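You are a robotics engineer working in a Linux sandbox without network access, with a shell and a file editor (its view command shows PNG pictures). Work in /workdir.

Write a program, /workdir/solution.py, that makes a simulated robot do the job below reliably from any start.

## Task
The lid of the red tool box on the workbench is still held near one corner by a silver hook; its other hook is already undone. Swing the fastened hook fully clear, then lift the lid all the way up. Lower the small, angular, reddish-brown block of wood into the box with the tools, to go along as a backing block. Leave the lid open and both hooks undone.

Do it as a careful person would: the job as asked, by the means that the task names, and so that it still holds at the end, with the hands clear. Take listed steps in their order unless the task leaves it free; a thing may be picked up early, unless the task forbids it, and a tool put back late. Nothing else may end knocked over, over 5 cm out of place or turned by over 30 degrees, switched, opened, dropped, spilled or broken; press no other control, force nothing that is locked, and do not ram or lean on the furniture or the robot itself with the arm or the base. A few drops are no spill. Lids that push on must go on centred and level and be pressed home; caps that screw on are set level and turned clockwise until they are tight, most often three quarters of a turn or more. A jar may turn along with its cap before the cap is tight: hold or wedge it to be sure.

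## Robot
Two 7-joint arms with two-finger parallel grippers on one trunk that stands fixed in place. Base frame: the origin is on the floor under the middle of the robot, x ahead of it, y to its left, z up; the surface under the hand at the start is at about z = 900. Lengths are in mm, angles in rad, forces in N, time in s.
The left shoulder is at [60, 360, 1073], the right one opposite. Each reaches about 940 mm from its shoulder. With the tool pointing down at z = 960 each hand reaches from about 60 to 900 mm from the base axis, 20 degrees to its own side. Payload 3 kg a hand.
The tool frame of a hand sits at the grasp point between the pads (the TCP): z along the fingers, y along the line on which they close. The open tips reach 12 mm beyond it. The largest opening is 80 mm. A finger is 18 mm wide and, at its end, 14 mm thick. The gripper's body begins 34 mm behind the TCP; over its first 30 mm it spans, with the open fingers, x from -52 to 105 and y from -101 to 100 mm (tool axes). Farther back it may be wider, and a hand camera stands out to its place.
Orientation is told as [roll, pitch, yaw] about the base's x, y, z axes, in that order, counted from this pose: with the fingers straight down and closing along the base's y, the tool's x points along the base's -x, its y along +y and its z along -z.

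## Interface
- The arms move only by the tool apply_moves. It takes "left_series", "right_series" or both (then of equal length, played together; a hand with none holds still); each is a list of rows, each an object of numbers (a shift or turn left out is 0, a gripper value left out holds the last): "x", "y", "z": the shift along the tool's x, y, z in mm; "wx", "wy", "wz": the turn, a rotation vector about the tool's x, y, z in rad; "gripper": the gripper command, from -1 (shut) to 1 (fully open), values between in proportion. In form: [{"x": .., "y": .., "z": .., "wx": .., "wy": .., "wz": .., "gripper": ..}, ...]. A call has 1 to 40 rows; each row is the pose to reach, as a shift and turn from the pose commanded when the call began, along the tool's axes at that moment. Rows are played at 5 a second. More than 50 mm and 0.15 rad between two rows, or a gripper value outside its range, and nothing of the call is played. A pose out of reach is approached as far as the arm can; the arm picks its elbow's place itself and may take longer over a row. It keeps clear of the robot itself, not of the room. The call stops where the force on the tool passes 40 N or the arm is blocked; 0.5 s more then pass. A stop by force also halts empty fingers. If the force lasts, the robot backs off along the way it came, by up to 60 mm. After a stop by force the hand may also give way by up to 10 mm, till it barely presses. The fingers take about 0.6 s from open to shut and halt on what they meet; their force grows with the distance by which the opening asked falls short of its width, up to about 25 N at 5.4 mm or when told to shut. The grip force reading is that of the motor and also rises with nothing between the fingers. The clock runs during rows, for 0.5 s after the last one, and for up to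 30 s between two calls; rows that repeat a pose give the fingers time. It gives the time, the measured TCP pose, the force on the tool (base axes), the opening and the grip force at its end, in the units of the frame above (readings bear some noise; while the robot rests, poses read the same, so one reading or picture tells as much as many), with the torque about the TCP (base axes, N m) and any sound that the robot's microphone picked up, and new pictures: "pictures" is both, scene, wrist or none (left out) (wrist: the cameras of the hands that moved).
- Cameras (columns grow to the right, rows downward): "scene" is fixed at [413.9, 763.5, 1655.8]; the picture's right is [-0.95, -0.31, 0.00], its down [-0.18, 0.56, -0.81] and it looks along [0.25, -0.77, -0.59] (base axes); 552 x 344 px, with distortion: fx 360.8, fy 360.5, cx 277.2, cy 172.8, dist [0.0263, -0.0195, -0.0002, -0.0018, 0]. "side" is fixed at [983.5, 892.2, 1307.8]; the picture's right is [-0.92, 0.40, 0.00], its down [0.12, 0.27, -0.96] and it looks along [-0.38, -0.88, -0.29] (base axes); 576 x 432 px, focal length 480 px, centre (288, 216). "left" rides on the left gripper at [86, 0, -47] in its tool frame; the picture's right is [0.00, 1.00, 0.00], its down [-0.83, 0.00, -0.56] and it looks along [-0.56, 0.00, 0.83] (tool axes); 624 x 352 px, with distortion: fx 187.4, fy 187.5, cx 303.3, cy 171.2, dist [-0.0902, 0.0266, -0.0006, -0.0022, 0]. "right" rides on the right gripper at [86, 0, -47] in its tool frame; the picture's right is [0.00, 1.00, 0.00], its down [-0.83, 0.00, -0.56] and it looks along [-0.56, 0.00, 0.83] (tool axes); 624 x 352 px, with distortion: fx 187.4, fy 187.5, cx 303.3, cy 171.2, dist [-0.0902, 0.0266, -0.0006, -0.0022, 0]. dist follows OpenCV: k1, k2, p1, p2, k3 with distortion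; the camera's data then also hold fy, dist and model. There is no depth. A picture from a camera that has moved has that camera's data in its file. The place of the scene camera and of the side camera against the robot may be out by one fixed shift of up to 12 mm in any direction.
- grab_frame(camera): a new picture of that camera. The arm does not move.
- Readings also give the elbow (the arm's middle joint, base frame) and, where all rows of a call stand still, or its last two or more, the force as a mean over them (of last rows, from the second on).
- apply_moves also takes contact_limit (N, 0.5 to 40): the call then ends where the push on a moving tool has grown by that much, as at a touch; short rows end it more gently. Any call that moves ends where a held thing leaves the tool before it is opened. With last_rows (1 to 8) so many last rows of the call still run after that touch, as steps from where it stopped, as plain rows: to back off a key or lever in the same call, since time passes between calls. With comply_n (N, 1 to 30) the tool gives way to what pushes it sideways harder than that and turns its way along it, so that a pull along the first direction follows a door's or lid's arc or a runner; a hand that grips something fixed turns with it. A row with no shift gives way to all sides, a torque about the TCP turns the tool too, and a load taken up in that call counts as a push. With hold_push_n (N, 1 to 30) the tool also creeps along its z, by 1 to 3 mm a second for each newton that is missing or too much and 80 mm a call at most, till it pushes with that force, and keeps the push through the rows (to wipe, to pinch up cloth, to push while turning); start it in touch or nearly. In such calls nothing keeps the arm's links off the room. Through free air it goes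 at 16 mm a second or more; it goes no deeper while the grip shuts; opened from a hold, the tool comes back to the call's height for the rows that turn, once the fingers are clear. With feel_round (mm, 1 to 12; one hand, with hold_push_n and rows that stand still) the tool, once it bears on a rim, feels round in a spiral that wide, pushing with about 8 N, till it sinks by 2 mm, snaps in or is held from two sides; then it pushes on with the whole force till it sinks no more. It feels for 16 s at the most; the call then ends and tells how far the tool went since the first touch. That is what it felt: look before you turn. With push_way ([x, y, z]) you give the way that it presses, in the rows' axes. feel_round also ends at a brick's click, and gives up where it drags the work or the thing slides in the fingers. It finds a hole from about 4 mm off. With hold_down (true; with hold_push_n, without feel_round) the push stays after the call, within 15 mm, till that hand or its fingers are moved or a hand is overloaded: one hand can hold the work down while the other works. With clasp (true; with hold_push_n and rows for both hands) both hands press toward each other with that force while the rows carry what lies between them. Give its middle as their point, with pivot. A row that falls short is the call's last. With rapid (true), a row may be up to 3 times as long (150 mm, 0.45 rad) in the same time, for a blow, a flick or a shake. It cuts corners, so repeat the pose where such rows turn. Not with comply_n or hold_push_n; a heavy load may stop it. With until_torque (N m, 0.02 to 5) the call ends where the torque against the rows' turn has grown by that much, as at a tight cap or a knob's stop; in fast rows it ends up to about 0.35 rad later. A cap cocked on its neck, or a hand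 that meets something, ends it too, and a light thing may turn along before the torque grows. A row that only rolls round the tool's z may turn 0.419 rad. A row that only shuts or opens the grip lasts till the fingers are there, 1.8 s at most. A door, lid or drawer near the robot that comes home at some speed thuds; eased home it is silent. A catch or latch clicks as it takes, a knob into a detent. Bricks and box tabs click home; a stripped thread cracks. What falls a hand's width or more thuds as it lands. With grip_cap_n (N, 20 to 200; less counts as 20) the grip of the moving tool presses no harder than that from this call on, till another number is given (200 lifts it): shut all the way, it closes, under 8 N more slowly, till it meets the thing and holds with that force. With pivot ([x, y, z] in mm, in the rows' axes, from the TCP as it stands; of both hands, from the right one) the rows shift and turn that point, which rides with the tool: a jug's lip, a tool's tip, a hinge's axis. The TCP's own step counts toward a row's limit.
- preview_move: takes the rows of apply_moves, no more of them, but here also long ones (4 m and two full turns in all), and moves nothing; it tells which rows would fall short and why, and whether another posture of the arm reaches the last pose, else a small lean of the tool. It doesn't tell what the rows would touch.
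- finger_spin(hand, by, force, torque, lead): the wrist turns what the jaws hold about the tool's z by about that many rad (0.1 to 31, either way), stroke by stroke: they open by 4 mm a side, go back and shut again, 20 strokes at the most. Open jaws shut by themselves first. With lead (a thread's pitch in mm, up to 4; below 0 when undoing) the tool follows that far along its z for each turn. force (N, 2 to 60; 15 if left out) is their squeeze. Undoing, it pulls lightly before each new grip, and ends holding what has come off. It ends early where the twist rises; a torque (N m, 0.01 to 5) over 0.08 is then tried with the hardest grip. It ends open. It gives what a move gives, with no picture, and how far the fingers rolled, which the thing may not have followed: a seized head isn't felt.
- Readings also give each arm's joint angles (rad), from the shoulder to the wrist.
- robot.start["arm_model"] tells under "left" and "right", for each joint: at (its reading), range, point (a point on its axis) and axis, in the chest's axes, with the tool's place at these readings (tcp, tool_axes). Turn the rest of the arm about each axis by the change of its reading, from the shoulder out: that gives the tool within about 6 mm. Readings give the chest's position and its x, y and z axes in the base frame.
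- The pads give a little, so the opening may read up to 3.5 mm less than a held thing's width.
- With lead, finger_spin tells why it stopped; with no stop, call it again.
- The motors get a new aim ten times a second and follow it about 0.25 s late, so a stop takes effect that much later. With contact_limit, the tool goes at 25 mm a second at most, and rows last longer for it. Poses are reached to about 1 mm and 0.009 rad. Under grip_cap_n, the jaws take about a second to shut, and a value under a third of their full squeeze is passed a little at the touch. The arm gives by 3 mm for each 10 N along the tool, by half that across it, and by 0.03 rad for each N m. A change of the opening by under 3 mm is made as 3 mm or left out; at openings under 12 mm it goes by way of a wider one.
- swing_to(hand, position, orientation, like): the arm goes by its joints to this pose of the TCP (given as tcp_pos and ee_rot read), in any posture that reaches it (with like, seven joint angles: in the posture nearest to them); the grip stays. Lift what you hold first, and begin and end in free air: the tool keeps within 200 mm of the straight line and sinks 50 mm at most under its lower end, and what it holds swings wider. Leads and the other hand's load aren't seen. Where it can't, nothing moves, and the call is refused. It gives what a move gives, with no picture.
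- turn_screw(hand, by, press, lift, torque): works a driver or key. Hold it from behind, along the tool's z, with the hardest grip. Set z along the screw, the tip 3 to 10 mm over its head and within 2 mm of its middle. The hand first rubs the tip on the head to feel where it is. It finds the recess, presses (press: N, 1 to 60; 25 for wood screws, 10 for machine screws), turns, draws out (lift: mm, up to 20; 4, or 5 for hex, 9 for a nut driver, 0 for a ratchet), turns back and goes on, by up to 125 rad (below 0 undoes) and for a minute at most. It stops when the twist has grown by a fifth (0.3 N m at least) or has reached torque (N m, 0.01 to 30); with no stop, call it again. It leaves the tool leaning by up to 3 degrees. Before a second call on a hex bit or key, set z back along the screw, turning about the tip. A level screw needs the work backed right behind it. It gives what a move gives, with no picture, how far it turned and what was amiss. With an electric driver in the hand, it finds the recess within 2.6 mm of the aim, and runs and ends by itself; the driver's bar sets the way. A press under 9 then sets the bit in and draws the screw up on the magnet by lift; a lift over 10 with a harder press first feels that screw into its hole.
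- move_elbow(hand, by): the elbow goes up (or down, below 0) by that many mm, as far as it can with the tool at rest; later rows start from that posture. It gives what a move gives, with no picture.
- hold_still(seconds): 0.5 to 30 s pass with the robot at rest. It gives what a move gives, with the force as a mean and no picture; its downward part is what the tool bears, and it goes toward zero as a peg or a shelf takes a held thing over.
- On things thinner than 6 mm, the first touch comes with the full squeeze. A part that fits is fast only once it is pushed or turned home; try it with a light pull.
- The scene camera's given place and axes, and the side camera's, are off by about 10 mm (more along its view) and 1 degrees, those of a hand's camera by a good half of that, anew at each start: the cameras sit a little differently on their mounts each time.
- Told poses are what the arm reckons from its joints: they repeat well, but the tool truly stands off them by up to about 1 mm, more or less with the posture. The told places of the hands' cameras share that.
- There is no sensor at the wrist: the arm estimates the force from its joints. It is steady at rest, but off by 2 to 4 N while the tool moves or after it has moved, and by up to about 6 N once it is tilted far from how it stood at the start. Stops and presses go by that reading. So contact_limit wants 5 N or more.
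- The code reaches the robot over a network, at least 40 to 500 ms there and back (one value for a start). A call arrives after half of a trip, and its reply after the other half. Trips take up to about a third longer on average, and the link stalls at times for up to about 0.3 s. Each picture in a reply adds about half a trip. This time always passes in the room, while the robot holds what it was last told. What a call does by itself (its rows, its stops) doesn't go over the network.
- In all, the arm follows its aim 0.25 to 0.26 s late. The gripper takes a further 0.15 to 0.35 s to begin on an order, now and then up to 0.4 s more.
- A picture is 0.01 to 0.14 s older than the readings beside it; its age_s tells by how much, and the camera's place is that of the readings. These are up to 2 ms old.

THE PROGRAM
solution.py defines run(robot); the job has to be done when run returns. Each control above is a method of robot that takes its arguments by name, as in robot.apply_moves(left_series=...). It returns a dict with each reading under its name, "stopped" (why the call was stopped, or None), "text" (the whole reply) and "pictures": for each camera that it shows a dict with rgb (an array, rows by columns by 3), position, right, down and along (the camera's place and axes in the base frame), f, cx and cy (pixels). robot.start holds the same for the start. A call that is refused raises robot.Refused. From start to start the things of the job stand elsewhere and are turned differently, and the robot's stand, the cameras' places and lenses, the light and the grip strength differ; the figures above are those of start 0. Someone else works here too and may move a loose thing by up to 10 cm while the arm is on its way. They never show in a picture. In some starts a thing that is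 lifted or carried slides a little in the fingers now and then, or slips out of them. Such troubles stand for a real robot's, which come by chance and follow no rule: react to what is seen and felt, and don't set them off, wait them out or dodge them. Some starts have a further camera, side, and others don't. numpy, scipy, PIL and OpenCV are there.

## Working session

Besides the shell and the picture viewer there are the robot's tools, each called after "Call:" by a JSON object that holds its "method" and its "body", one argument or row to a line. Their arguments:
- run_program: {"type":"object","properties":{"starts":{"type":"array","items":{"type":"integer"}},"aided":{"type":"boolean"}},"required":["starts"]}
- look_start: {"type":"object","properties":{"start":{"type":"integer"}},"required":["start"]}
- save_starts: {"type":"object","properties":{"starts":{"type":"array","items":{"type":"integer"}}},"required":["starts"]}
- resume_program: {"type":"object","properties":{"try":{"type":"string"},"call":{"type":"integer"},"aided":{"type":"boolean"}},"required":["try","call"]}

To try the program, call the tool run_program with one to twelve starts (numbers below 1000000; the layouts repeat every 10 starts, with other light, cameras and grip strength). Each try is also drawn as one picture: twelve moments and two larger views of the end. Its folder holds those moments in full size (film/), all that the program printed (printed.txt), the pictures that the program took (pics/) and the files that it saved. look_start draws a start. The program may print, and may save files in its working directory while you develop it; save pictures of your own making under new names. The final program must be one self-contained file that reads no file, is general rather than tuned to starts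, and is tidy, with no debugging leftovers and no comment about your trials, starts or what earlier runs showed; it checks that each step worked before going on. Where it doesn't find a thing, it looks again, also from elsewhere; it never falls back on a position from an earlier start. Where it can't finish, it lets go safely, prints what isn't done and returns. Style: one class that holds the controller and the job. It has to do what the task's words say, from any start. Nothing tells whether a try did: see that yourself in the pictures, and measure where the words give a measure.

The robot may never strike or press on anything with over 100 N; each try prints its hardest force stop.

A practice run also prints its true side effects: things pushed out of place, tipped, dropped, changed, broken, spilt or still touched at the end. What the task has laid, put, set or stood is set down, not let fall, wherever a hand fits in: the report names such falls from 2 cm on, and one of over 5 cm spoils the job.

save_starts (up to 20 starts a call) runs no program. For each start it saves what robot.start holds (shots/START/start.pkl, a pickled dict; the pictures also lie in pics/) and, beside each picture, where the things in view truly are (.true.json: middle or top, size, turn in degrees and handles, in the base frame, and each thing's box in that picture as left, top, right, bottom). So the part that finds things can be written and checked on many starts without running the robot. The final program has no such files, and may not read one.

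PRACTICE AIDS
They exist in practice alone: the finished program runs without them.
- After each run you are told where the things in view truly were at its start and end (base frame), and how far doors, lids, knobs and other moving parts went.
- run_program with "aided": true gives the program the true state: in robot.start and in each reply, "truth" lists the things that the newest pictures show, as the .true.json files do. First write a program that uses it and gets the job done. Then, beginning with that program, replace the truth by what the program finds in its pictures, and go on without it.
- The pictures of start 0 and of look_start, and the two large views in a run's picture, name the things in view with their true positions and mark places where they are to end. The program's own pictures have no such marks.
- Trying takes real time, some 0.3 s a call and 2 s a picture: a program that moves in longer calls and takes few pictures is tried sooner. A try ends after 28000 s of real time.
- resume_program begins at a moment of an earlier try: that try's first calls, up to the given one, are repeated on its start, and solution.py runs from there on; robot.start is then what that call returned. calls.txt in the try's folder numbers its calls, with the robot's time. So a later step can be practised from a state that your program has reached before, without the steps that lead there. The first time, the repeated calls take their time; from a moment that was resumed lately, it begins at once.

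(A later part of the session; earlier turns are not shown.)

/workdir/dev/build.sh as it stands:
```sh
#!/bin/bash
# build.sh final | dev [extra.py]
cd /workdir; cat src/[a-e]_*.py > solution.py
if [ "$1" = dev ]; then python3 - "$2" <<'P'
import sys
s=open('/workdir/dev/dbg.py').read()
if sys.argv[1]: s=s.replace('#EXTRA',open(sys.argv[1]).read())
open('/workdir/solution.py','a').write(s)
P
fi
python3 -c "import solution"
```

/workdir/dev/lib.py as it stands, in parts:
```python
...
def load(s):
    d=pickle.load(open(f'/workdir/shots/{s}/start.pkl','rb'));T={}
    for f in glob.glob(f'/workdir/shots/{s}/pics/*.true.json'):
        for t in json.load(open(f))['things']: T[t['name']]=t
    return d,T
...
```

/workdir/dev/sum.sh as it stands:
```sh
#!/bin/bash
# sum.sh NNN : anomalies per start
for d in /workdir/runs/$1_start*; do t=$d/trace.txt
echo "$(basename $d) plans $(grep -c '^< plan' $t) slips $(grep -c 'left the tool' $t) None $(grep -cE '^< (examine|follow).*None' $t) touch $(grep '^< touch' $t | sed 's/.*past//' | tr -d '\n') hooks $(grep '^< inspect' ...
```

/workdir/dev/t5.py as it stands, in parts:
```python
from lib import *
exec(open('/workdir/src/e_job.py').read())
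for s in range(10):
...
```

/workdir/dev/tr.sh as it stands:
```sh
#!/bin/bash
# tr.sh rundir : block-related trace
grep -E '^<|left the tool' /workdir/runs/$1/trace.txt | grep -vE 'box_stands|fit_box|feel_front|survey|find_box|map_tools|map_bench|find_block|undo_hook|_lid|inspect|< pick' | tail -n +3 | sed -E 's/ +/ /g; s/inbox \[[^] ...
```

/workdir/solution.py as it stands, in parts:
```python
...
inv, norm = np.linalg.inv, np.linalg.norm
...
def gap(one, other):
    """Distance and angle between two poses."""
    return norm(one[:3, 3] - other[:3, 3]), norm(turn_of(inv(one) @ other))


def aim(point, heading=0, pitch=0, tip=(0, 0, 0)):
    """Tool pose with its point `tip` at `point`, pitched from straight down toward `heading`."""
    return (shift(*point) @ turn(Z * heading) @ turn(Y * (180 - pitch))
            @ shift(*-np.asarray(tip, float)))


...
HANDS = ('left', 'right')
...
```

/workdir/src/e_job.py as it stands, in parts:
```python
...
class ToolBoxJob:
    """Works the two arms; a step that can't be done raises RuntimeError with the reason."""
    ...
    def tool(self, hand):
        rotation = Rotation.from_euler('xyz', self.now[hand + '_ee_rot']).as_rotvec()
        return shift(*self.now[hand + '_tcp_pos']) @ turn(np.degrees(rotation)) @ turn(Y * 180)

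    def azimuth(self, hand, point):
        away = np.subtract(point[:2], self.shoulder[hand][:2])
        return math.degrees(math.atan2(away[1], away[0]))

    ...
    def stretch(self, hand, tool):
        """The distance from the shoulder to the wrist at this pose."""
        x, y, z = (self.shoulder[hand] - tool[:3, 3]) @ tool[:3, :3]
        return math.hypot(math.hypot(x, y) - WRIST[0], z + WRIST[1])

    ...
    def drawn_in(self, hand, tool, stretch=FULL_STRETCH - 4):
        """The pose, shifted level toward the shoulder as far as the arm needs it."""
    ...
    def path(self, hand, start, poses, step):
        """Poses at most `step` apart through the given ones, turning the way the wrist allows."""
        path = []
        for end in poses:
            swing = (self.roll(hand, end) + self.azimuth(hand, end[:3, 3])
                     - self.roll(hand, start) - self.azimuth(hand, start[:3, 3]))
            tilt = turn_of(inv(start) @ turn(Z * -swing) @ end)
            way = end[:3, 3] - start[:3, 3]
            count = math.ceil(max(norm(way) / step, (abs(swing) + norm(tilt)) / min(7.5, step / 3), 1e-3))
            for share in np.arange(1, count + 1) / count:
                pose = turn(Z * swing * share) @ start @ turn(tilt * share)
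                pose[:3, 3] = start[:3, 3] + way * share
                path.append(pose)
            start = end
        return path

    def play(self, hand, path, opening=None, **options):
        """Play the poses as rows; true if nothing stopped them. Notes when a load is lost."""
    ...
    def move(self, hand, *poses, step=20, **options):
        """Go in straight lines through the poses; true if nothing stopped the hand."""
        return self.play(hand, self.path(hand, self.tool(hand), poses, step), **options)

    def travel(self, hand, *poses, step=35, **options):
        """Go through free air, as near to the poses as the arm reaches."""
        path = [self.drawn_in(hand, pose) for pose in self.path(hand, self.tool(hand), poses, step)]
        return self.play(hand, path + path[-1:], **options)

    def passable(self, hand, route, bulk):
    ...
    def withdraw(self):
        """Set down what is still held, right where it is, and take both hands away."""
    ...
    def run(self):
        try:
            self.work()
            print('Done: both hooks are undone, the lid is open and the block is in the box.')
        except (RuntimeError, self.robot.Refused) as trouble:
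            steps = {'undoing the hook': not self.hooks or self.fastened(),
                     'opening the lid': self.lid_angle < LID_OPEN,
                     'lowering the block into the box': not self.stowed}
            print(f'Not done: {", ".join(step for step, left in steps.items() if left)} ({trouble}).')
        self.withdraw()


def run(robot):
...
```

Call:
{"method": "run_program", "body": {
  "starts": [57,49,52,58],
  "aided": true
}}

```text
start 57: the program ran to its end; ended at 271 s after 137 calls; force stops 0; side effects: none; picture: runs/018_start57/film.png
truly, at the start (base frame, mm): right tool box hook middle [451.0, -213.0, 1007.0], turned to 0.0 degrees (shut 0.0, open 80.0); red tool box lid middle [606.0, -241.0, 1049.0], turned to -0.0 degrees (shut 0.0, open 105.0); mahogany offcut middle [847.0, 267.0, 933.0], turned -180.0 degrees; red tool box middle [607.0, -242.0, 957.0], turned -52.0 degrees; left tool box hook middle [598.0, -97.0, 988.0], turned to 80.0 degrees (shut 0.0, open 80.0)
truly, at the end (base frame, mm): right tool box hook middle [479.0, -298.0, 988.0], turned to 80.0 degrees (shut 0.0, open 80.0); red tool box lid middle [787.0, -376.0, 1118.0], turned to 105.0 degrees (shut 0.0, open 105.0); mahogany offcut middle [717.0, -171.0, 934.0], turned -131.0 degrees; red tool box middle [644.0, -272.0, 957.0], turned -36.0 degrees
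truly, parts that move: right tool box hook turns from 0 (shut) to 80 (open) degrees: 0 at the start, 0 to 80 on the way, 80 at the end; red tool box lid turns from 0 (shut) to 105 (open) degrees: -0 at the start, -0 to 105 on the way, 105 at the end; left tool box hook turns from 0 (shut) to 80 (open) degrees: 80 at the start, 80 to 80 on the way, 80 at the end; blue bar clamp handle turns from 0 (shut) to 360 (open) degrees: -0 at the start, -0 to -0 on the way, -0 at the end; blue bar clamp jaw slides from 0 (shut) to 420 (open) mm: 0 at the start, 0 to 0 on the way, 0 at the end; grey bar clamp handle turns from 0 (shut) to 360 (open) degrees: 0 at the start, 0 to 0 on the way, 0 at the end; grey bar clamp jaw slides from 0 (shut) to 420 (open) mm: 0 at the start, 0 to 0 on the way, 0 at the end; outer handscrew handle turns from 0 (shut) to 360 (open) degrees: -0 at the start, -0 to -0 on the way, -0 at the end
 [1] 3.5 left n=13 p[ 329.2  359.7 1332.6] F[ 0.  -1.2  0. ] op 79.9 q[ 0.5 -0.8 -0.2  2.1 -0.2  1.9  0.3]
 [2] 9.5 right n=23 p[ 386.  -220.3  968.8] F[ 2.3 -2.8  1.4] op 0.0 q[-0.4 -1.   1.4  2.9 -0.1  0.7  1.7]
 [3] 18.5 right n=37 p[ 437.4 -337.   970.1] F[-6.1  2.6  4.9] op 0.0 q[-1.  -0.6  1.7  3.   1.  -0.5  0.3]
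 [4] 19.4 right n=2 p[ 420.8 -314.1  968.8] F[ 2.1 -4.   0.8] op 0.0 q[-0.8 -0.7  1.8  3.   1.2 -0.3  0.3]
 [5] 24.6 right n=23 p[ 518.5 -410.6 1365.8] F[ 1.8 -1.8  1.2] op 79.9 q[-1.  -0.3  0.7  1.5  0.2  1.8 -0.3]
 [6] 27.7 left n=12 p[ 411.2    0.3 1319.9] F[ 0.3  0.4 -0.7] op 79.9 q[ 0.6 -0.1  0.2  1.6  0.   1.7  0.8]
TURNED to [ 642.9 -271.8  900.     0.     0.   -35.9]
Done: both hooks are undone, the lid is open and the block is in the box.

start 49: the program ran to its end; ended at 217 s after 107 calls; force stops 0; side effects: none; picture: runs/018_start49/film.png
truly, at the start (base frame, mm): right tool box hook middle [322.0, -108.0, 1007.0], turned to 0.0 degrees (shut 0.0, open 80.0); red tool box lid middle [480.0, -114.0, 1049.0], turned to -0.0 degrees (shut 0.0, open 105.0); mahogany offcut middle [811.0, 309.0, 933.0], turned 62.0 degrees; red tool box middle [480.0, -114.0, 957.0], turned -43.0 degrees; left tool box hook middle [450.0, 28.0, 988.0], turned to 80.0 degrees (shut 0.0, open 80.0); fret spacing card middle [741.0, 106.0, 902.0], turned 163.0 degrees
truly, at the end (base frame, mm): right tool box hook middle [337.0, -158.0, 988.0], turned to 80.0 degrees (shut 0.0, open 80.0); red tool box lid middle [647.0, -231.0, 1118.0], turned to 105.0 degrees (shut 0.0, open 105.0); mahogany offcut middle [574.0, -22.0, 934.0], turned -130.0 degrees; red tool box middle [502.0, -130.0, 957.0], turned -35.0 degrees
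truly, parts that move: right tool box hook turns from 0 (shut) to 80 (open) degrees: 0 at the start, 0 to 80 on the way, 80 at the end; red tool box lid turns from 0 (shut) to 105 (open) degrees: -0 at the start, -0 to 105 on the way, 105 at the end; left tool box hook turns from 0 (shut) to 80 (open) degrees: 80 at the start, 80 to 80 on the way, 80 at the end; blue bar clamp handle turns from 0 (shut) to 360 (open) degrees: -0 at the start, -0 to -0 on the way, -0 at the end; blue bar clamp jaw slides from 0 (shut) to 420 (open) mm: 0 at the start, 0 to 0 on the way, 0 at the end; blue bar clamp pad slides from 0 (shut) to 25 (open) mm: -0 at the start, -0 to -0 on the way, -0 at the end; grey bar clamp handle turns from 0 (shut) to 360 (open) degrees: 0 at the start, 0 to 0 on the way, 0 at the end; grey bar clamp jaw slides from 0 (shut) to 420 (open) mm: 0 at the start, 0 to 0 on the way, 0 at the end
 [1] 3.4 left n=12 p[ 329.5  360.  1333. ] F[-1.1  1.6 -0.4] op 79.9 q[ 0.2 -0.8 -0.1  2.1 -0.1  1.9  0.1]
 [2] 9.5 right n=22 p[ 259.2 -125.9  967.8] F[1.5 0.4 3.1] op 0.0 q[ 0.  -1.2  1.5  2.8  0.3  1.   1.7]
 [3] 14.9 right n=27 p[ 299.6 -192.5  969.6] F[-4.   1.4  3. ] op 0.0 q[ 0.2 -1.7  1.8  3.   1.   1.   1. ] right hand out of reach, approached as far as the arm can: row 24 (row 24: joint 2, 4 at i
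 [4] 15.9 right n=2 p[ 279.3 -173.1  969.3] F[0.7 0.2 2.2] op 0.0 q[ 0.2 -1.7  1.7  3.   0.9  1.1  1.1]
 [5] 21.3 right n=23 p[ 503.5 -294.1 1362.5] F[-1.1 -0.5  1.2] op 79.9 q[ 0.  -0.2  0.1  1.6  0.   1.8  0.1]
 [6] 24.1 left n=11 p[ 544.7  116.4 1306.8] F[-0.5  1.1 -1.3] op 79.9 q[ 0.3  0.   0.2  1.5 -0.   1.7  0.5]
TURNED to [ 499.9 -129.1  900.     0.     0.   -35. ]
Done: both hooks are undone, the lid is open and the block is in the box.

start 52: the program ran to its end; ended at 264 s after 106 calls; force stops 0; side effects: none; picture: runs/018_start52/film.png
truly, at the start (base frame, mm): right tool box hook middle [351.0, 22.0, 1007.0], turned to 0.0 degrees (shut 0.0, open 80.0); red tool box lid middle [501.0, -26.0, 1049.0], turned to -0.0 degrees (shut 0.0, open 105.0); mahogany offcut middle [834.0, 386.0, 933.0], turned -114.0 degrees; red tool box middle [501.0, -26.0, 957.0], turned -59.0 degrees; left tool box hook middle [511.0, 118.0, 988.0], turned to 80.0 degrees (shut 0.0, open 80.0)
truly, at the end (base frame, mm): right tool box hook middle [377.0, 22.0, 988.0], turned to 80.0 degrees (shut 0.0, open 80.0); red tool box lid middle [568.0, -232.0, 1118.0], turned to 105.0 degrees (shut 0.0, open 105.0); mahogany offcut middle [635.0, -31.0, 936.0], turned -139.0 degrees; red tool box middle [522.0, -61.0, 957.0], turned -75.0 degrees
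truly, parts that move: right tool box hook turns from 0 (shut) to 80 (open) degrees: 0 at the start, 0 to 80 on the way, 80 at the end; red tool box lid turns from 0 (shut) to 105 (open) degrees: -0 at the start, -0 to 105 on the way, 105 at the end; left tool box hook turns from 0 (shut) to 80 (open) degrees: 80 at the start, 80 to 80 on the way, 80 at the end; blue bar clamp pad slides from 0 (shut) to 25 (open) mm: -0 at the start, -0 to -0 on the way, -0 at the end; blue bar clamp jaw slides from 0 (shut) to 420 (open) mm: 0 at the start, 0 to 0 on the way, 0 at the end; blue bar clamp handle turns from 0 (shut) to 360 (open) degrees: -0 at the start, -0 to -0 on the way, -0 at the end; outer handscrew handle turns from 0 (shut) to 360 (open) degrees: -0 at the start, -0 to -0 on the way, -0 at the end; grey bar clamp pad slides from 0 (shut) to 25 (open) mm: 0 at the start, 0 to 0 on the way, 0 at the end
 [1] 3.1 right n=10 p[ 329.4 -359.8 1332.9] F[0.2 0.3 1. ] op 79.9 q[ 0.1 -0.8 -0.1  2.1 -0.1  1.9  0.1]
 [2] 10.0 left n=24 p[560.4 187.5 968.6] F[ 1.  -0.5 -1.1] op 0.0 q[ 1.   0.  -0.8  2.5  1.8  0.7 -2.4]
 [3] 17.4 left n=32 p[645.9 106.2 970.3] F[0.  6.2 1.1] op 0.0 q[ 0.9  0.4 -0.8  2.1  1.6  1.1 -2.2]
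 [4] 18.7 left n=2 p[629.7 129.6 968.5] F[ 0.7  0.7 -0.8] op 0.0 q[ 0.9  0.4 -0.8  2.1  1.6  1.1 -2.3]
 [5] 25.6 left n=30 p[ 548.3  258.  1350.6] F[0.1 0.1 0.4] op 79.9 q[ 0.6 -0.1 -0.4  1.4 -0.   1.8  0.2]
 [6] 28.4 right n=9 p[ 526.7 -197.8 1286.7] F[ 0.6 -0.7 -0.6] op 79.9 q[ 0.2 -0.2  0.1  1.7  0.   1.6  0.3]
TURNED to [521.2 -61.  900.    0.    0.  -75. ]
Done: both hooks are undone, the lid is open and the block is in the box.

start 58: the program ran to its end; ended at 288 s after 136 calls; force stops 0; side effects: none; picture: runs/018_start58/film.png
truly, at the start (base frame, mm): right tool box hook middle [537.0, -20.0, 1007.0], turned to 0.0 degrees (shut 0.0, open 80.0); red tool box lid middle [681.0, -86.0, 1049.0], turned to -0.0 degrees (shut 0.0, open 105.0); mahogany offcut middle [918.0, 338.0, 933.0], turned -180.0 degrees; red tool box middle [681.0, -87.0, 957.0], turned -66.0 degrees; left tool box hook middle [709.0, 55.0, 988.0], turned to 80.0 degrees (shut 0.0, open 80.0)
truly, at the end (base frame, mm): right tool box hook middle [557.0, -26.0, 988.0], turned to 80.0 degrees (shut 0.0, open 80.0); red tool box lid middle [729.0, -294.0, 1118.0], turned to 105.0 degrees (shut 0.0, open 105.0); mahogany offcut middle [814.0, -94.0, 934.0], turned -169.0 degrees; red tool box middle [695.0, -120.0, 957.0], turned -79.0 degrees
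truly, parts that move: right tool box hook turns from 0 (shut) to 80 (open) degrees: 0 at the start, 0 to 80 on the way, 80 at the end; red tool box lid turns from 0 (shut) to 105 (open) degrees: -0 at the start, -0 to 105 on the way, 105 at the end; left tool box hook turns from 0 (shut) to 80 (open) degrees: 80 at the start, 80 to 80 on the way, 80 at the end; outer handscrew handle turns from 0 (shut) to 360 (open) degrees: -0 at the start, -0 to -0 on the way, -0 at the end; handscrew jaw turns from -12 (shut) to 38 (open) degrees: -0 at the start, -0 to -0 on the way, -0 at the end; inner handscrew handle turns from 0 (shut) to 360 (open) degrees: -0 at the start, -0 to -0 on the way, 0 at the end; blue bar clamp pad slides from 0 (shut) to 25 (open) mm: -0 at the start, -0 to -0 on the way, -0 at the end; blue bar clamp jaw slides from 0 (shut) to 420 (open) mm: 0 at the start, 0 to 0 on the way, 0 at the end
 [1] 3.1 right n=11 p[ 329.4 -360.3 1332.9] F[1.8 0.1 2.2] op 80.1 q[ 0.  -0.8 -0.   2.1 -0.   1.8  0. ]
 [2] 9.7 left n=25 p[767.2 117.7 968.7] F[-2.5 -0.5  1.6] op 0.0 q[ 0.1  0.6  0.2  1.7  1.4  0.7 -2. ]
 [3] 16.7 left n=32 p[831.5  38.3 970. ] F[-4.5  9.   3.2] op 0.0 q[ 0.2  1.   0.2  1.1  1.   1.  -1.8]
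 [4] 17.7 left n=2 p[818.6  62.6 968.3] F[-4.   1.6  0.6] op 0.0 q[ 0.1  0.9  0.2  1.2  1.   1.  -1.8]
 [5] 24.4 left n=30 p[ 502.2  222.9 1323.1] F[-1.3 -1.7 -0.5] op 79.7 q[ 0.3 -0.2  0.   1.7  0.   1.7  0.3]
 [6] 27.0 right n=10 p[ 618.5 -264.5 1281.7] F[ 0.1  0.8 -0.2] op 80.1 q[ 0.1  0.1  0.1  1.5 -0.   1.6  0.2]
TURNED to [ 694.5 -120.2  900.     0.     0.   -78.8]
Done: both hooks are undone, the lid is open and the block is in the box.
```

```bash
cd /workdir; dev/sum.sh 018; grep -h 'box_stands' runs/018_*/trace.txt | grep -oE "[0-9]\.[0-9]+\)" | sort -r | head -8 | tr '\n' ' '; echo; grep -hE 'out of reach|blocked' runs/018_*/trace.txt | cut -c1-260; dev/tr.sh 018_start57; dev/tr.sh 018_start58
```

```text
018_start49 plans 1 slips 0 None 0 touch  1.8 1.0 -0.3 hooks [72.9 75.2] again 0 stops 8 held [-2.8 0. 1.7] 1  side 3
018_start52 plans 1 slips 0 None 0 touch  0.6 -0.5 -4.0 hooks [74.5 76.8] again 0 stops 6 held [ 1.8 -0.3 2.8] 1  side 3
018_start57 plans 2 slips 0 None 0 touch  -0.2 -1.3 -5.3 -0.7 hooks [73.1 76.3] again 0 stops 10 held [ 0. -1.6 3.3] 1 [1.3 1.5 2.6] 2  side 5
018_start58 plans 2 slips 0 None 0 touch  0.9 0.1 -0.6 -1.1 hooks [72.3 75.6] again 0 stops 8 held [0.3 0.1 0.8] 1 [ 1.4 -0.7 0.5] 0  side 5
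0.003) 0.003) 0.002) 0.002) 0.002) 0.001) 0.001) 0.001) 
 [31] 79.7 right n=12 p[ 437.   114.1 1134.9] F[-0.4 -1.6  0.3] op 79.9 q[ 1.6  0.5 -0.7  1.4 -0.3  1.7  2.1] right hand out of reach, approached as far as the arm can: row 9 (row 9: the arm would mee
< examine (1.3s) at [845.2 258.8 934. ] [848.5 268.2 905.1 -0. 0.1 179.3]  err [-1.5 -1.2 3.1 0.1 0. -0.7] tilt 0
< plan (12.6s) left w 53.0 pitch 5 target(box) [-151. 331.1 -0.8 0. 0. 176.1]
< follow_block [848.4 268.4 905.1 -0.1 0.3 179.1]  err [-1.4 -1.4 3.1 0.2 0. -0.9] tilt 0
< follow_block [848.7 268. 904.9 -0.2 0.6 179.2]  err [-1.7 -1. 2.9 0.4 0.1 -0.8] tilt 0
< held err (tool axes) [ 0. -1.6 3.3] {'name': 'mahogany offcut', 'centre': [716.0, 84.0, 958.0], 'size': [95.0, 57.0, 61.0], 'yaw': 141.0, 'tilt': 1, 'foot_top_z': [927.
< touch (0.0s) past -5.3
< deliver (0.3s) [718.2 84.1 900. 0. 0. 140. ]  err [-1.2 -3.7 1. 0. 0. -1. ] tilt 3 -> True
< examine (1.4s) at [ 720.7 79.8 1058.1] [715.8 83.8 904.2 -0.1 -0.1 140.8]  err [ 0.5 -1.9 5.2 -0.1 0.1 -0.2] tilt 3
< plan (13.7s) right w 53.6 pitch 15 target(box) [ -0.3 124.8 4. -0. -0. -95. ]
< follow_block [716.5 82. 903.4 -0.3 -0.2 139.4]  err [-1.1 -0.9 4.4 -0.2 0.2 -1.6] tilt 3
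< follow_block [717.2 82.3 902.4 -0.9 -0.5 141.3]  err [-1.5 -1.7 3.4 -0.6 0.5 0.3] tilt 3
< way_to_open_bench (0.0s) 2 to [720.4 100.9 978.8] free [98.8]
< held err (tool axes) [1.3 1.5 2.6] {'name': 'mahogany offcut', 'centre': [717.0, -171.0, 1084.0], 'size': [95.0, 57.0, 61.0], 'yaw': -131.0, 'tilt': 2, 'foot_top_z': [1
< touch (0.0s) past -0.7
< deliver (0.5s) [ 718.5 -171.4 904.8 -0. -0. -131.1]  err [-0.7 1.4 0.8 0. 0. -0.1] tilt 0 -> True
< examine (2.2s) at [ 722.3 -169.9 1057.8] [ 717.9 -172.6 903.7 0. -0.1 -131.8]  err [ 0.6 1.7 -0.3 0.1 -0. -0.8] tilt 0
< examine (1.8s) at [932.7 325.5 934. ] [917.6 340.2 902.7 -0.1 0. 179.6]  err [ 0.4 -2.2 0.7 0. 0.1 -0.4] tilt 0
< plan (13.0s) left w 54.4 pitch 20 target(box) [-223.5 26.4 0.2 -0. -0. -160.9]
< follow_block [917.6 341.1 903.7 -0.4 -0.2 179.8]  err [ 0.4 -3.1 1.7 -0.1 0.3 -0.2] tilt 0
< follow_block [917.9 341. 903.2 -0.5 -0. 179.4]  err [ 0.1 -3. 1.2 -0. 0.3 -0.6] tilt 0
< held err (tool axes) [0.3 0.1 0.8] {'name': 'mahogany offcut', 'centre': [680.0, 104.0, 960.0], 'size': [95.0, 57.0, 61.0], 'yaw': 121.0, 'tilt': 1, 'foot_top_z': [929.
< touch (0.0s) past -0.6
< deliver (0.3s) [679.7 104.5 900. 0. 0. 120. ]  err [ 0. -0.9 0. 0. 0. 0. ] tilt 0 -> True
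< examine (1.5s) at [ 679.9 99.5 1057.9] [679. 106.4 900.9 -0. 0.1 120.4]  err [ 2. -1.2 0.9 0.1 0. 0.4] tilt 0
< plan (13.4s) right w 53.4 pitch 15 target(box) [ -2.1 122.6 4. -0. -0. -90. ]
< follow_block [679.2 104. 901. -0.2 -0. 120.1]  err [-0.1 -0.2 1. -0.1 0.1 0.1] tilt 0
< follow_block [679.8 103.1 900. -0.2 -0.1 119.7]  err [-1.2 -0.3 -0. -0.1 0.1 -0.3] tilt 0
< way_to_open_bench (0.0s) 2 to [680.8 100.5 976.6] free [79.4]
< held err (tool axes) [ 1.4 -0.7 0.5] {'name': 'mahogany offcut', 'centre': [815.0, -96.0, 1083.0], 'size': [95.0, 57.0, 61.0], 'yaw': -168.0, 'tilt': 0, 'foot_top_z': [
< touch (0.0s) past -1.1
< deliver (0.5s) [ 816.2 -94.7 903.8 -0. -0. -169.1]  err [-2. 1.1 -0.2 0. 0. -0.1] tilt 0 -> True
< examine (2.1s) at [ 820.4 -95.4 1057.8] [ 812.1 -98.2 904.7 -7.1 -4. -169.7]  err [ 2.6 3.7 0.7 2.2 -5. -0.9] tilt 0
```

View /workdir/runs/018_start57/film.png

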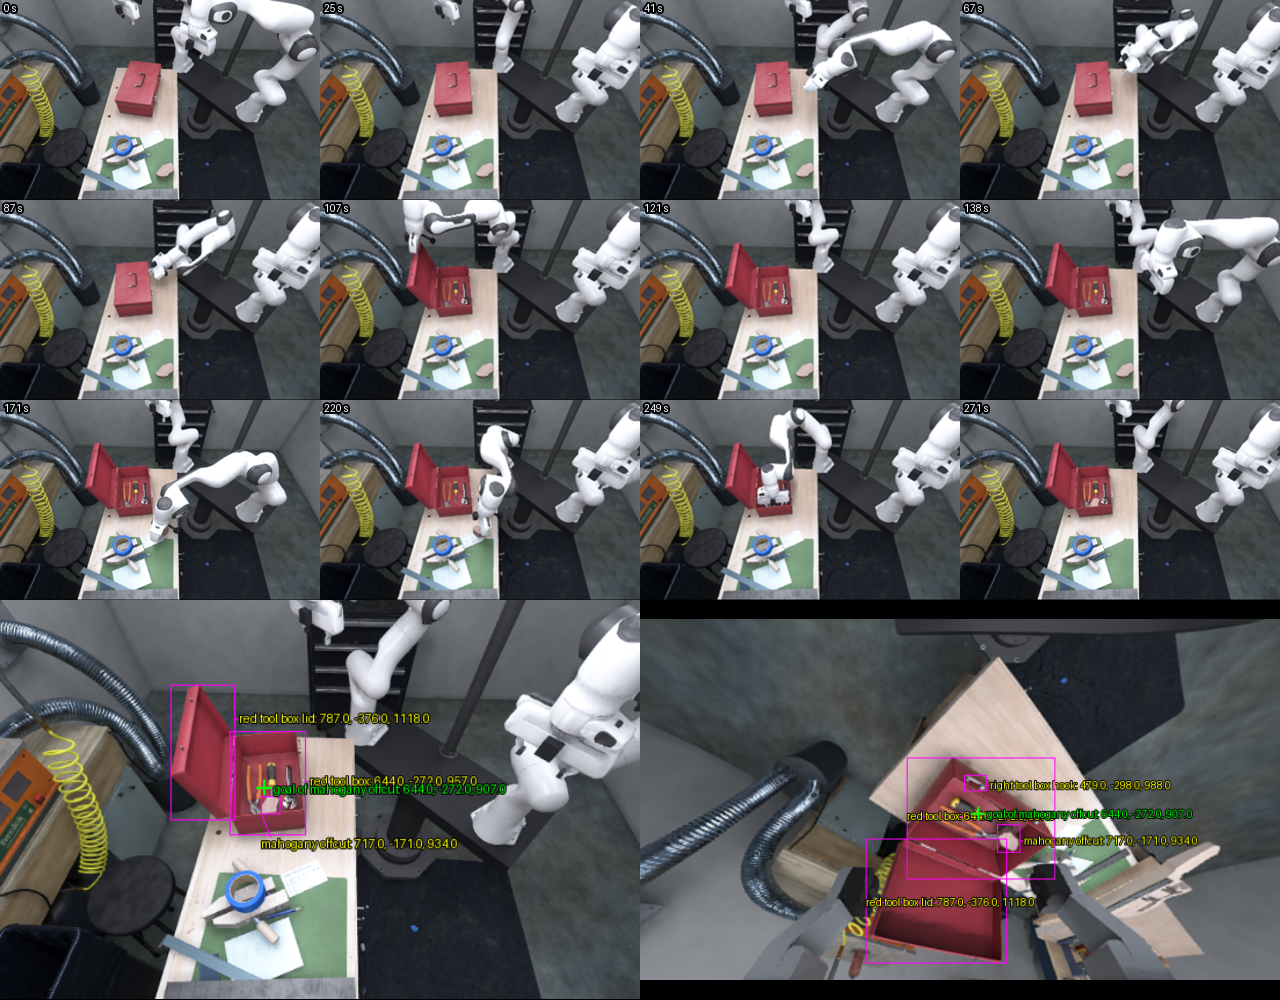

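```bash
cd /workdir; python3 - <<'P'
def sub(path, old, new):
    s=open(path).read()
    assert s.count(old)==1, (path, old, s.count(old))
    open(path,'w').write(s.replace(old,new))
J='src/e_job.py'
sub(J,'''        path = [self.drawn_in(hand, pose) for pose in self.path(hand, self.tool(hand), poses, step)]
        return self.play(hand, path + path[-1:], **options)
''','''        path = [self.drawn_in(hand, pose) for pose in self.path(hand, self.tool(hand), poses, step)]
        return self.move(hand, *path, path[-1], step=48, **options)
''')
sub(J,'''            count = math.ceil(max(norm(way) / step, (abs(swing) + norm(tilt)) / min(7.5, step / 3), 1e-3))
''','''            count = math.ceil(max(norm(way) / step, (abs(swing) + norm(tilt)) / min(7 + step / 40, step / 3), 1e-3))
''') if False else None
sub(J,'''            print(f'Not done: {", ".join(step for step, left in steps.items() if left)} ({trouble}).')
        self.withdraw()
''','''            print(f'Not done: {", ".join(step for step, left in steps.items() if left)} ({trouble}).')
        finally:
            self.withdraw()
''')
P
dev/build.sh final
cat > dev/t24.py <<'P'
import sys;sys.path.insert(0,'/workdir')
import pickle
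from solution import *
d=pickle.load(open('/workdir/shots/0/start.pkl','rb'))
job=ToolBoxJob(SimpleNamespace(start=d))
rng=np.random.default_rng(0);n0=n1=0;worst=np.zeros(2);before=np.zeros(2);big=0
for k in range(400):
    h=HANDS[k%2]
    def rp():
        p=rng.uniform((350,-400,950),(950,450,1500));return aim(p,job.azimuth(h,p)+job.wrist_middle[h]+rng.uniform(-150,150),rng.uniform(-20,50))
    a=job.drawn_in(h,rp());b=rp()
    if job.stretch(h,a)>712 or job.stretch(h,job.drawn_in(h,b))>712: continue
    path=[job.drawn_in(h,p) for p in job.path(h,a,[b],35)]
    new=job.path(h,a,path+path[-1:],48)
    n0+=len(path)+1;n1+=len(new);big+=len(new)>len(path)+30
    before=np.maximum(before,np.max([gap(p,q) for p,q in zip([a]+path,path)],0))
    worst=np.maximum(worst,np.max([gap(p,q) for p,q in zip([a]+new,new)],0))
print(n0,n1,big,before,worst)
P
python3 dev/t24.py
```

```text
7151 7163 0 [65.25577337  7.41477527] [47.72660481  7.41477527]
```

Call:
{"method": "run_program", "body": {
  "starts": [60,61,62,63,64,65,66,67,68,69],
  "aided": false
}}

```text
start 60: the program ran to its end; ended at 352 s after 144 calls; force stops 0; side effects: none; picture: runs/019_start60/film.png
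truly, at the start (base frame, mm): right tool box hook middle [501.0, -145.0, 1007.0], turned to 0.0 degrees (shut 0.0, open 80.0); red tool box lid middle [659.0, -159.0, 1049.0], turned to -0.0 degrees (shut 0.0, open 105.0); mahogany offcut middle [882.0, 373.0, 933.0], turned -180.0 degrees; red tool box middle [659.0, -160.0, 957.0], turned -47.0 degrees; left tool box hook middle [637.0, -17.0, 988.0], turned to 80.0 degrees (shut 0.0, open 80.0)
truly, at the end (base frame, mm): right tool box hook middle [492.0, -154.0, 988.0], turned to 80.0 degrees (shut 0.0, open 80.0); red tool box lid middle [780.0, -288.0, 1118.0], turned to 105.0 degrees (shut 0.0, open 105.0); mahogany offcut middle [745.0, -78.0, 934.0], turned -136.0 degrees; red tool box middle [659.0, -160.0, 957.0], turned -47.0 degrees
truly, parts that move: right tool box hook turns from 0 (shut) to 80 (open) degrees: 0 at the start, 0 to 80 on the way, 80 at the end; red tool box lid turns from 0 (shut) to 105 (open) degrees: -0 at the start, -0 to 105 on the way, 105 at the end; left tool box hook turns from 0 (shut) to 80 (open) degrees: 80 at the start, 80 to 80 on the way, 80 at the end; outer handscrew handle turns from 0 (shut) to 360 (open) degrees: -0 at the start, -0 to -0 on the way, -0 at the end; blue bar clamp pad slides from 0 (shut) to 25 (open) mm: -0 at the start, -0 to -0 on the way, -0 at the end; handscrew jaw turns from -12 (shut) to 38 (open) degrees: -0 at the start, -0 to -0 on the way, -0 at the end; inner handscrew handle turns from 0 (shut) to 360 (open) degrees: -0 at the start, -0 to -0 on the way, 0 at the end; blue bar clamp jaw slides from 0 (shut) to 420 (open) mm: 0 at the start, 0 to 0 on the way, 0 at the end
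Done: both hooks are undone, the lid is open and the block is in the box.

start 61: the program ran to its end; ended at 217 s after 97 calls; force stops 0; side effects: none; picture: runs/019_start61/film.png
truly, at the start (base frame, mm): right tool box hook middle [455.0, -81.0, 1007.0], turned to 0.0 degrees (shut 0.0, open 80.0); red tool box lid middle [612.0, -65.0, 1049.0], turned to -0.0 degrees (shut 0.0, open 105.0); mahogany offcut middle [834.0, 302.0, 933.0], turned -115.0 degrees; red tool box middle [612.0, -65.0, 957.0], turned -36.0 degrees; left tool box hook middle [564.0, 71.0, 988.0], turned to 80.0 degrees (shut 0.0, open 80.0)
truly, at the end (base frame, mm): right tool box hook middle [447.0, -92.0, 988.0], turned to 80.0 degrees (shut 0.0, open 80.0); red tool box lid middle [756.0, -168.0, 1118.0], turned to 105.0 degrees (shut 0.0, open 105.0); mahogany offcut middle [681.0, 36.0, 934.0], turned -99.0 degrees; red tool box middle [612.0, -65.0, 957.0], turned -35.0 degrees
truly, parts that move: right tool box hook turns from 0 (shut) to 80 (open) degrees: 0 at the start, 0 to 80 on the way, 80 at the end; red tool box lid turns from 0 (shut) to 105 (open) degrees: -0 at the start, -0 to 105 on the way, 105 at the end; left tool box hook turns from 0 (shut) to 80 (open) degrees: 80 at the start, 80 to 80 on the way, 80 at the end; blue bar clamp pad slides from 0 (shut) to 25 (open) mm: -0 at the start, -0 to -0 on the way, -0 at the end; outer handscrew handle turns from 0 (shut) to 360 (open) degrees: -0 at the start, -0 to -0 on the way, -0 at the end; inner handscrew handle turns from 0 (shut) to 360 (open) degrees: -0 at the start, -0 to -0 on the way, 0 at the end; handscrew jaw turns from -12 (shut) to 38 (open) degrees: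 -0 at the start, -0 to -0 on the way, -0 at the end; blue bar clamp jaw slides from 0 (shut) to 420 (open) mm: 0 at the start, 0 to 0 on the way, 0 at the end
Done: both hooks are undone, the lid is open and the block is in the box.

start 62: the program ran to its end; ended at 222 s after 97 calls; force stops 0; side effects: none; picture: runs/019_start62/film.png
truly, at the start (base frame, mm): right tool box hook middle [351.0, 22.0, 1007.0], turned to 0.0 degrees (shut 0.0, open 80.0); red tool box lid middle [501.0, -26.0, 1049.0], turned to -0.0 degrees (shut 0.0, open 105.0); mahogany offcut middle [834.0, 386.0, 933.0], turned -114.0 degrees; red tool box middle [501.0, -26.0, 957.0], turned -59.0 degrees; left tool box hook middle [511.0, 118.0, 988.0], turned to 80.0 degrees (shut 0.0, open 80.0)
truly, at the end (base frame, mm): right tool box hook middle [339.0, 15.0, 988.0], turned to 80.0 degrees (shut 0.0, open 80.0); red tool box lid middle [591.0, -179.0, 1118.0], turned to 105.0 degrees (shut 0.0, open 105.0); mahogany offcut middle [606.0, 36.0, 934.0], turned -124.0 degrees; red tool box middle [501.0, -27.0, 957.0], turned -59.0 degrees
truly, parts that move: right tool box hook turns from 0 (shut) to 80 (open) degrees: 0 at the start, 0 to 80 on the way, 80 at the end; red tool box lid turns from 0 (shut) to 105 (open) degrees: -0 at the start, -0 to 105 on the way, 105 at the end; left tool box hook turns from 0 (shut) to 80 (open) degrees: 80 at the start, 80 to 80 on the way, 80 at the end; blue bar clamp pad slides from 0 (shut) to 25 (open) mm: -0 at the start, -0 to -0 on the way, -0 at the end; outer handscrew handle turns from 0 (shut) to 360 (open) degrees: -0 at the start, -0 to -0 on the way, -0 at the end; blue bar clamp jaw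 slides from 0 (shut) to 420 (open) mm: 0 at the start, 0 to 0 on the way, 0 at the end; blue bar clamp handle turns from 0 (shut) to 360 (open) degrees: -0 at the start, -0 to -0 on the way, -0 at the end; handscrew jaw turns from -12 (shut) to 38 (open) degrees: -0 at the start, -0 to -0 on the way, -0 at the end
Done: both hooks are undone, the lid is open and the block is in the box.

start 63: the program ran to its end; ended at 282 s after 126 calls; force stops 0; side effects: none; picture: runs/019_start63/film.png
truly, at the start (base frame, mm): right tool box hook middle [554.0, -73.0, 1007.0], turned to 0.0 degrees (shut 0.0, open 80.0); red tool box lid middle [682.0, -166.0, 1049.0], turned to -0.0 degrees (shut 0.0, open 105.0); mahogany offcut middle [850.0, 255.0, 933.0], turned -149.0 degrees; red tool box middle [682.0, -166.0, 957.0], turned -77.0 degrees; left tool box hook middle [737.0, -32.0, 988.0], turned to 80.0 degrees (shut 0.0, open 80.0); fret spacing card middle [811.0, 106.0, 902.0], turned 163.0 degrees
truly, at the end (base frame, mm): right tool box hook middle [540.0, -77.0, 988.0], turned to 80.0 degrees (shut 0.0, open 80.0); red tool box lid middle [719.0, -340.0, 1118.0], turned to 105.0 degrees (shut 0.0, open 105.0); mahogany offcut middle [802.0, -139.0, 934.0], turned -172.0 degrees; red tool box middle [680.0, -167.0, 957.0], turned -77.0 degrees
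truly, parts that move: right tool box hook turns from 0 (shut) to 80 (open) degrees: 0 at the start, 0 to 80 on the way, 80 at the end; red tool box lid turns from 0 (shut) to 105 (open) degrees: -0 at the start, -0 to 105 on the way, 105 at the end; left tool box hook turns from 0 (shut) to 80 (open) degrees: 80 at the start, 80 to 80 on the way, 80 at the end; outer handscrew handle turns from 0 (shut) to 360 (open) degrees: -0 at the start, -0 to -0 on the way, -0 at the end; handscrew jaw turns from -12 (shut) to 38 (open) degrees: -0 at the start, -0 to -0 on the way, -0 at the end; inner handscrew handle turns from 0 (shut) to 360 (open) degrees: -0 at the start, -0 to -0 on the way, 0 at the end; blue bar clamp pad slides from 0 (shut) to 25 (open) mm: -0 at the start, -0 to -0 on the way, -0 at the end; blue bar clamp jaw slides from 0 (shut) to 420 (open) mm: 0 at the start, 0 to 0 on the way, 0 at the end
Done: both hooks are undone, the lid is open and the block is in the box.

start 64: the program ran to its end; ended at 271 s after 118 calls; force stops 0; side effects: none; picture: runs/019_start64/film.png
truly, at the start (base frame, mm): right tool box hook middle [544.0, -219.0, 1007.0], turned to 0.0 degrees (shut 0.0, open 80.0); red tool box lid middle [699.0, -251.0, 1049.0], turned to -0.0 degrees (shut 0.0, open 105.0); mahogany offcut middle [835.0, 295.0, 933.0], turned -43.0 degrees; red tool box middle [699.0, -251.0, 957.0], turned -53.0 degrees
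truly, at the end (base frame, mm): right tool box hook middle [534.0, -228.0, 988.0], turned to 80.0 degrees (shut 0.0, open 80.0); red tool box lid middle [806.0, -394.0, 1118.0], turned to 105.0 degrees (shut 0.0, open 105.0); mahogany offcut middle [794.0, -180.0, 934.0], turned -145.0 degrees; red tool box middle [700.0, -252.0, 957.0], turned -53.0 degrees
truly, parts that move: right tool box hook turns from 0 (shut) to 80 (open) degrees: 0 at the start, 0 to 80 on the way, 80 at the end; red tool box lid turns from 0 (shut) to 105 (open) degrees: -0 at the start, -0 to 105 on the way, 105 at the end; left tool box hook turns from 0 (shut) to 80 (open) degrees: 80 at the start, 80 to 80 on the way, 80 at the end; outer handscrew handle turns from 0 (shut) to 360 (open) degrees: -0 at the start, -0 to -0 on the way, -0 at the end; handscrew jaw turns from -12 (shut) to 38 (open) degrees: -0 at the start, -0 to -0 on the way, -0 at the end; inner handscrew handle turns from 0 (shut) to 360 (open) degrees: -0 at the start, -0 to -0 on the way, 0 at the end; blue bar clamp pad slides from 0 (shut) to 25 (open) mm: -0 at the start, -0 to -0 on the way, -0 at the end; blue bar clamp handle turns from 0 (shut) to 360 (open) degrees: -0 at the start, -0 to -0 on the way, -0 at the end
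Done: both hooks are undone, the lid is open and the block is in the box.

start 65: the program ran to its end; ended at 281 s after 126 calls; force stops 0; side effects: none; picture: runs/019_start65/film.png
truly, at the start (base frame, mm): right tool box hook middle [567.0, -108.0, 1007.0], turned to 0.0 degrees (shut 0.0, open 80.0); red tool box lid middle [715.0, -166.0, 1049.0], turned to -0.0 degrees (shut 0.0, open 105.0); mahogany offcut middle [917.0, 320.0, 933.0], turned -150.0 degrees; red tool box middle [715.0, -166.0, 957.0], turned -63.0 degrees
truly, at the end (base frame, mm): right tool box hook middle [557.0, -114.0, 988.0], turned to 80.0 degrees (shut 0.0, open 80.0); red tool box lid middle [796.0, -324.0, 1118.0], turned to 105.0 degrees (shut 0.0, open 105.0); mahogany offcut middle [824.0, -108.0, 934.0], turned -152.0 degrees; red tool box middle [715.0, -166.0, 957.0], turned -63.0 degrees
truly, parts that move: right tool box hook turns from 0 (shut) to 80 (open) degrees: 0 at the start, 0 to 80 on the way, 80 at the end; red tool box lid turns from 0 (shut) to 105 (open) degrees: -0 at the start, -0 to 105 on the way, 105 at the end; left tool box hook turns from 0 (shut) to 80 (open) degrees: 80 at the start, 80 to 80 on the way, 80 at the end; outer handscrew handle turns from 0 (shut) to 360 (open) degrees: -0 at the start, -0 to -0 on the way, -0 at the end; handscrew jaw turns from -12 (shut) to 38 (open) degrees: -0 at the start, -0 to -0 on the way, -0 at the end; inner handscrew handle turns from 0 (shut) to 360 (open) degrees: -0 at the start, -0 to -0 on the way, 0 at the end; blue bar clamp handle turns from 0 (shut) to 360 (open) degrees: -0 at the start, -0 to -0 on the way, -0 at the end; blue bar clamp jaw slides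 from 0 (shut) to 420 (open) mm: 0 at the start, 0 to 0 on the way, 0 at the end
Done: both hooks are undone, the lid is open and the block is in the box.

start 66: the program ran to its end; ended at 305 s after 127 calls; force stops 0; side effects: none; picture: runs/019_start66/film.png
truly, at the start (base frame, mm): right tool box hook middle [556.0, -137.0, 1007.0], turned to 0.0 degrees (shut 0.0, open 80.0); red tool box lid middle [713.0, -125.0, 1049.0], turned to -0.0 degrees (shut 0.0, open 105.0); mahogany offcut middle [857.0, 372.0, 933.0], turned -137.0 degrees; red tool box middle [713.0, -125.0, 957.0], turned -37.0 degrees; left tool box hook middle [668.0, 12.0, 988.0], turned to 80.0 degrees (shut 0.0, open 80.0)
truly, at the end (base frame, mm): right tool box hook middle [549.0, -149.0, 988.0], turned to 80.0 degrees (shut 0.0, open 80.0); red tool box lid middle [856.0, -233.0, 1118.0], turned to 105.0 degrees (shut 0.0, open 105.0); mahogany offcut middle [788.0, -30.0, 934.0], turned -127.0 degrees; red tool box middle [714.0, -126.0, 957.0], turned -37.0 degrees
truly, parts that move: right tool box hook turns from 0 (shut) to 80 (open) degrees: 0 at the start, 0 to 80 on the way, 80 at the end; red tool box lid turns from 0 (shut) to 105 (open) degrees: -0 at the start, -0 to 105 on the way, 105 at the end; left tool box hook turns from 0 (shut) to 80 (open) degrees: 80 at the start, 80 to 80 on the way, 80 at the end; outer handscrew handle turns from 0 (shut) to 360 (open) degrees: -0 at the start, -0 to -0 on the way, -0 at the end; blue bar clamp pad slides from 0 (shut) to 25 (open) mm: -0 at the start, -0 to -0 on the way, -0 at the end; handscrew jaw turns from -12 (shut) to 38 (open) degrees: -0 at the start, -0 to -0 on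 the way, -0 at the end; inner handscrew handle turns from 0 (shut) to 360 (open) degrees: -0 at the start, -0 to -0 on the way, 0 at the end; blue bar clamp jaw slides from 0 (shut) to 420 (open) mm: 0 at the start, 0 to 0 on the way, 0 at the end
Done: both hooks are undone, the lid is open and the block is in the box.

start 67: the program ran to its end; ended at 315 s after 150 calls; force stops 0; side effects: none; picture: runs/019_start67/film.png
truly, at the start (base frame, mm): right tool box hook middle [451.0, -213.0, 1007.0], turned to 0.0 degrees (shut 0.0, open 80.0); red tool box lid middle [606.0, -241.0, 1049.0], turned to -0.0 degrees (shut 0.0, open 105.0); mahogany offcut middle [847.0, 267.0, 933.0], turned -180.0 degrees; red tool box middle [607.0, -242.0, 957.0], turned -52.0 degrees; left tool box hook middle [598.0, -97.0, 988.0], turned to 80.0 degrees (shut 0.0, open 80.0); fret spacing card middle [776.0, 70.0, 902.0], turned 163.0 degrees
truly, at the end (base frame, mm): right tool box hook middle [441.0, -221.0, 988.0], turned to 80.0 degrees (shut 0.0, open 80.0); red tool box lid middle [717.0, -381.0, 1118.0], turned to 105.0 degrees (shut 0.0, open 105.0); mahogany offcut middle [705.0, -163.0, 934.0], turned -151.0 degrees; red tool box middle [607.0, -242.0, 957.0], turned -52.0 degrees
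truly, parts that move: right tool box hook turns from 0 (shut) to 80 (open) degrees: 0 at the start, 0 to 80 on the way, 80 at the end; red tool box lid turns from 0 (shut) to 105 (open) degrees: -0 at the start, -0 to 105 on the way, 105 at the end; left tool box hook turns from 0 (shut) to 80 (open) degrees: 80 at the start, 80 to 80 on the way, 80 at the end; outer handscrew handle turns from 0 (shut) to 360 (open) degrees: -0 at the start, -0 to -0 on the way, -0 at the end; blue bar clamp pad slides from 0 (shut) to 25 (open) mm: -0 at the start, -0 to -0 on the way, -0 at the end; handscrew jaw turns from -12 (shut) to 38 (open) degrees: -0 at the start, -0 to -0 on the way, -0 at the end; inner handscrew handle turns from 0 (shut) to 360 (open) degrees: -0 at the start, -0 to -0 on the way, 0 at the end; blue bar clamp jaw slides from 0 (shut) to 420 (open) mm: 0 at the start, 0 to 0 on the way, 0 at the end
Done: both hooks are undone, the lid is open and the block is in the box.

start 68: the program ran to its end; ended at 214 s after 96 calls; force stops 0; side effects: none; picture: runs/019_start68/film.png
truly, at the start (base frame, mm): right tool box hook middle [537.0, -20.0, 1007.0], turned to 0.0 degrees (shut 0.0, open 80.0); red tool box lid middle [681.0, -87.0, 1049.0], turned to -0.0 degrees (shut 0.0, open 105.0); mahogany offcut middle [918.0, 338.0, 933.0], turned -180.0 degrees; red tool box middle [681.0, -87.0, 957.0], turned -66.0 degrees; left tool box hook middle [709.0, 55.0, 988.0], turned to 80.0 degrees (shut 0.0, open 80.0)
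truly, at the end (base frame, mm): right tool box hook middle [526.0, -25.0, 988.0], turned to 80.0 degrees (shut 0.0, open 80.0); red tool box lid middle [752.0, -249.0, 1118.0], turned to 105.0 degrees (shut 0.0, open 105.0); mahogany offcut middle [797.0, -35.0, 934.0], turned -159.0 degrees; red tool box middle [681.0, -87.0, 957.0], turned -66.0 degrees
truly, parts that move: right tool box hook turns from 0 (shut) to 80 (open) degrees: 0 at the start, 0 to 80 on the way, 80 at the end; red tool box lid turns from 0 (shut) to 105 (open) degrees: -0 at the start, -0 to 105 on the way, 105 at the end; left tool box hook turns from 0 (shut) to 80 (open) degrees: 80 at the start, 80 to 80 on the way, 80 at the end; outer handscrew handle turns from 0 (shut) to 360 (open) degrees: -0 at the start, -0 to -0 on the way, -0 at the end; inner handscrew handle turns from 0 (shut) to 360 (open) degrees: -0 at the start, -0 to -0 on the way, 0 at the end; handscrew jaw turns from -12 (shut) to 38 (open) degrees: -0 at the start, -0 to -0 on the way, -0 at the end; blue bar clamp pad slides from 0 (shut) to 25 (open) mm: -0 at the start, -0 to -0 on the way, -0 at the end; blue bar clamp jaw slides from 0 (shut) to 420 (open) mm: 0 at the start, 0 to 0 on the way, 0 at the end
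Done: both hooks are undone, the lid is open and the block is in the box.

start 69: the program ran to its end; ended at 227 s after 97 calls; force stops 0; side effects: none; picture: runs/019_start69/film.png
truly, at the start (base frame, mm): right tool box hook middle [322.0, -108.0, 1007.0], turned to 0.0 degrees (shut 0.0, open 80.0); red tool box lid middle [480.0, -113.0, 1049.0], turned to -0.0 degrees (shut 0.0, open 105.0); mahogany offcut middle [811.0, 309.0, 933.0], turned 62.0 degrees; red tool box middle [480.0, -114.0, 957.0], turned -43.0 degrees; left tool box hook middle [450.0, 28.0, 988.0], turned to 80.0 degrees (shut 0.0, open 80.0)
truly, at the end (base frame, mm): right tool box hook middle [313.0, -118.0, 988.0], turned to 80.0 degrees (shut 0.0, open 80.0); red tool box lid middle [609.0, -236.0, 1118.0], turned to 105.0 degrees (shut 0.0, open 105.0); mahogany offcut middle [564.0, -27.0, 934.0], turned -134.0 degrees; red tool box middle [480.0, -114.0, 957.0], turned -43.0 degrees
truly, parts that move: right tool box hook turns from 0 (shut) to 80 (open) degrees: 0 at the start, 0 to 80 on the way, 80 at the end; red tool box lid turns from 0 (shut) to 105 (open) degrees: -0 at the start, -0 to 105 on the way, 105 at the end; left tool box hook turns from 0 (shut) to 80 (open) degrees: 80 at the start, 80 to 80 on the way, 80 at the end; blue bar clamp pad slides from 0 (shut) to 25 (open) mm: -0 at the start, -0 to -0 on the way, -0 at the end; blue bar clamp jaw slides from 0 (shut) to 420 (open) mm: 0 at the start, 0 to 0 on the way, 0 at the end; blue bar clamp handle turns from 0 (shut) to 360 (open) degrees: -0 at the start, -0 to -0 on the way, -0 at the end; grey bar clamp handle turns from 0 (shut) to 360 (open) degrees: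 0 at the start, 0 to 0 on the way, 0 at the end; grey bar clamp pad slides from 0 (shut) to 25 (open) mm: 0 at the start, 0 to 0 on the way, 0 at the end
Done: both hooks are undone, the lid is open and the block is in the box.
```

```bash
cd /workdir; cp solution.py /tmp/solution_v1.py; ls runs/019_start60; head -30 runs/019_start60/calls.txt | cut -c1-220; for d in runs/019_start*; do echo $d $(grep -c 'left the tool' $d/calls.txt) $(grep -ciE 'thud' $d/calls.txt); done
```

```text
calls.txt
film
film.png
pics
printed.txt
solution.py
1 8.0 s apply_moves
2 12.7 s apply_moves
3 13.0 s grab_frame
4 16.9 s apply_moves
5 17.2 s grab_frame
6 19.7 s apply_moves
7 20.0 s grab_frame
8 23.1 s apply_moves
9 23.5 s grab_frame
10 26.9 s apply_moves
11 27.3 s grab_frame
12 31.9 s apply_moves
13 32.3 s grab_frame
14 32.8 s grab_frame
15 36.7 s apply_moves
16 37.1 s grab_frame
17 41.0 s apply_moves
18 41.4 s grab_frame
19 45.3 s apply_moves
20 45.6 s grab_frame
21 49.1 s apply_moves
22 49.5 s grab_frame
23 52.1 s apply_moves
24 52.5 s grab_frame
25 62.0 s apply_moves
26 62.3 s grab_frame
27 64.7 s apply_moves
28 67.0 s apply_moves
29 68.4 s apply_moves
30 72.9 s apply_moves
runs/019_start60 0 0
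runs/019_start61 0 0
runs/019_start62 0 0
runs/019_start63 0 0
runs/019_start64 0 0
runs/019_start65 0 0
runs/019_start66 0 0
runs/019_start67 0 0
runs/019_start68 0 0
runs/019_start69 0 0
```

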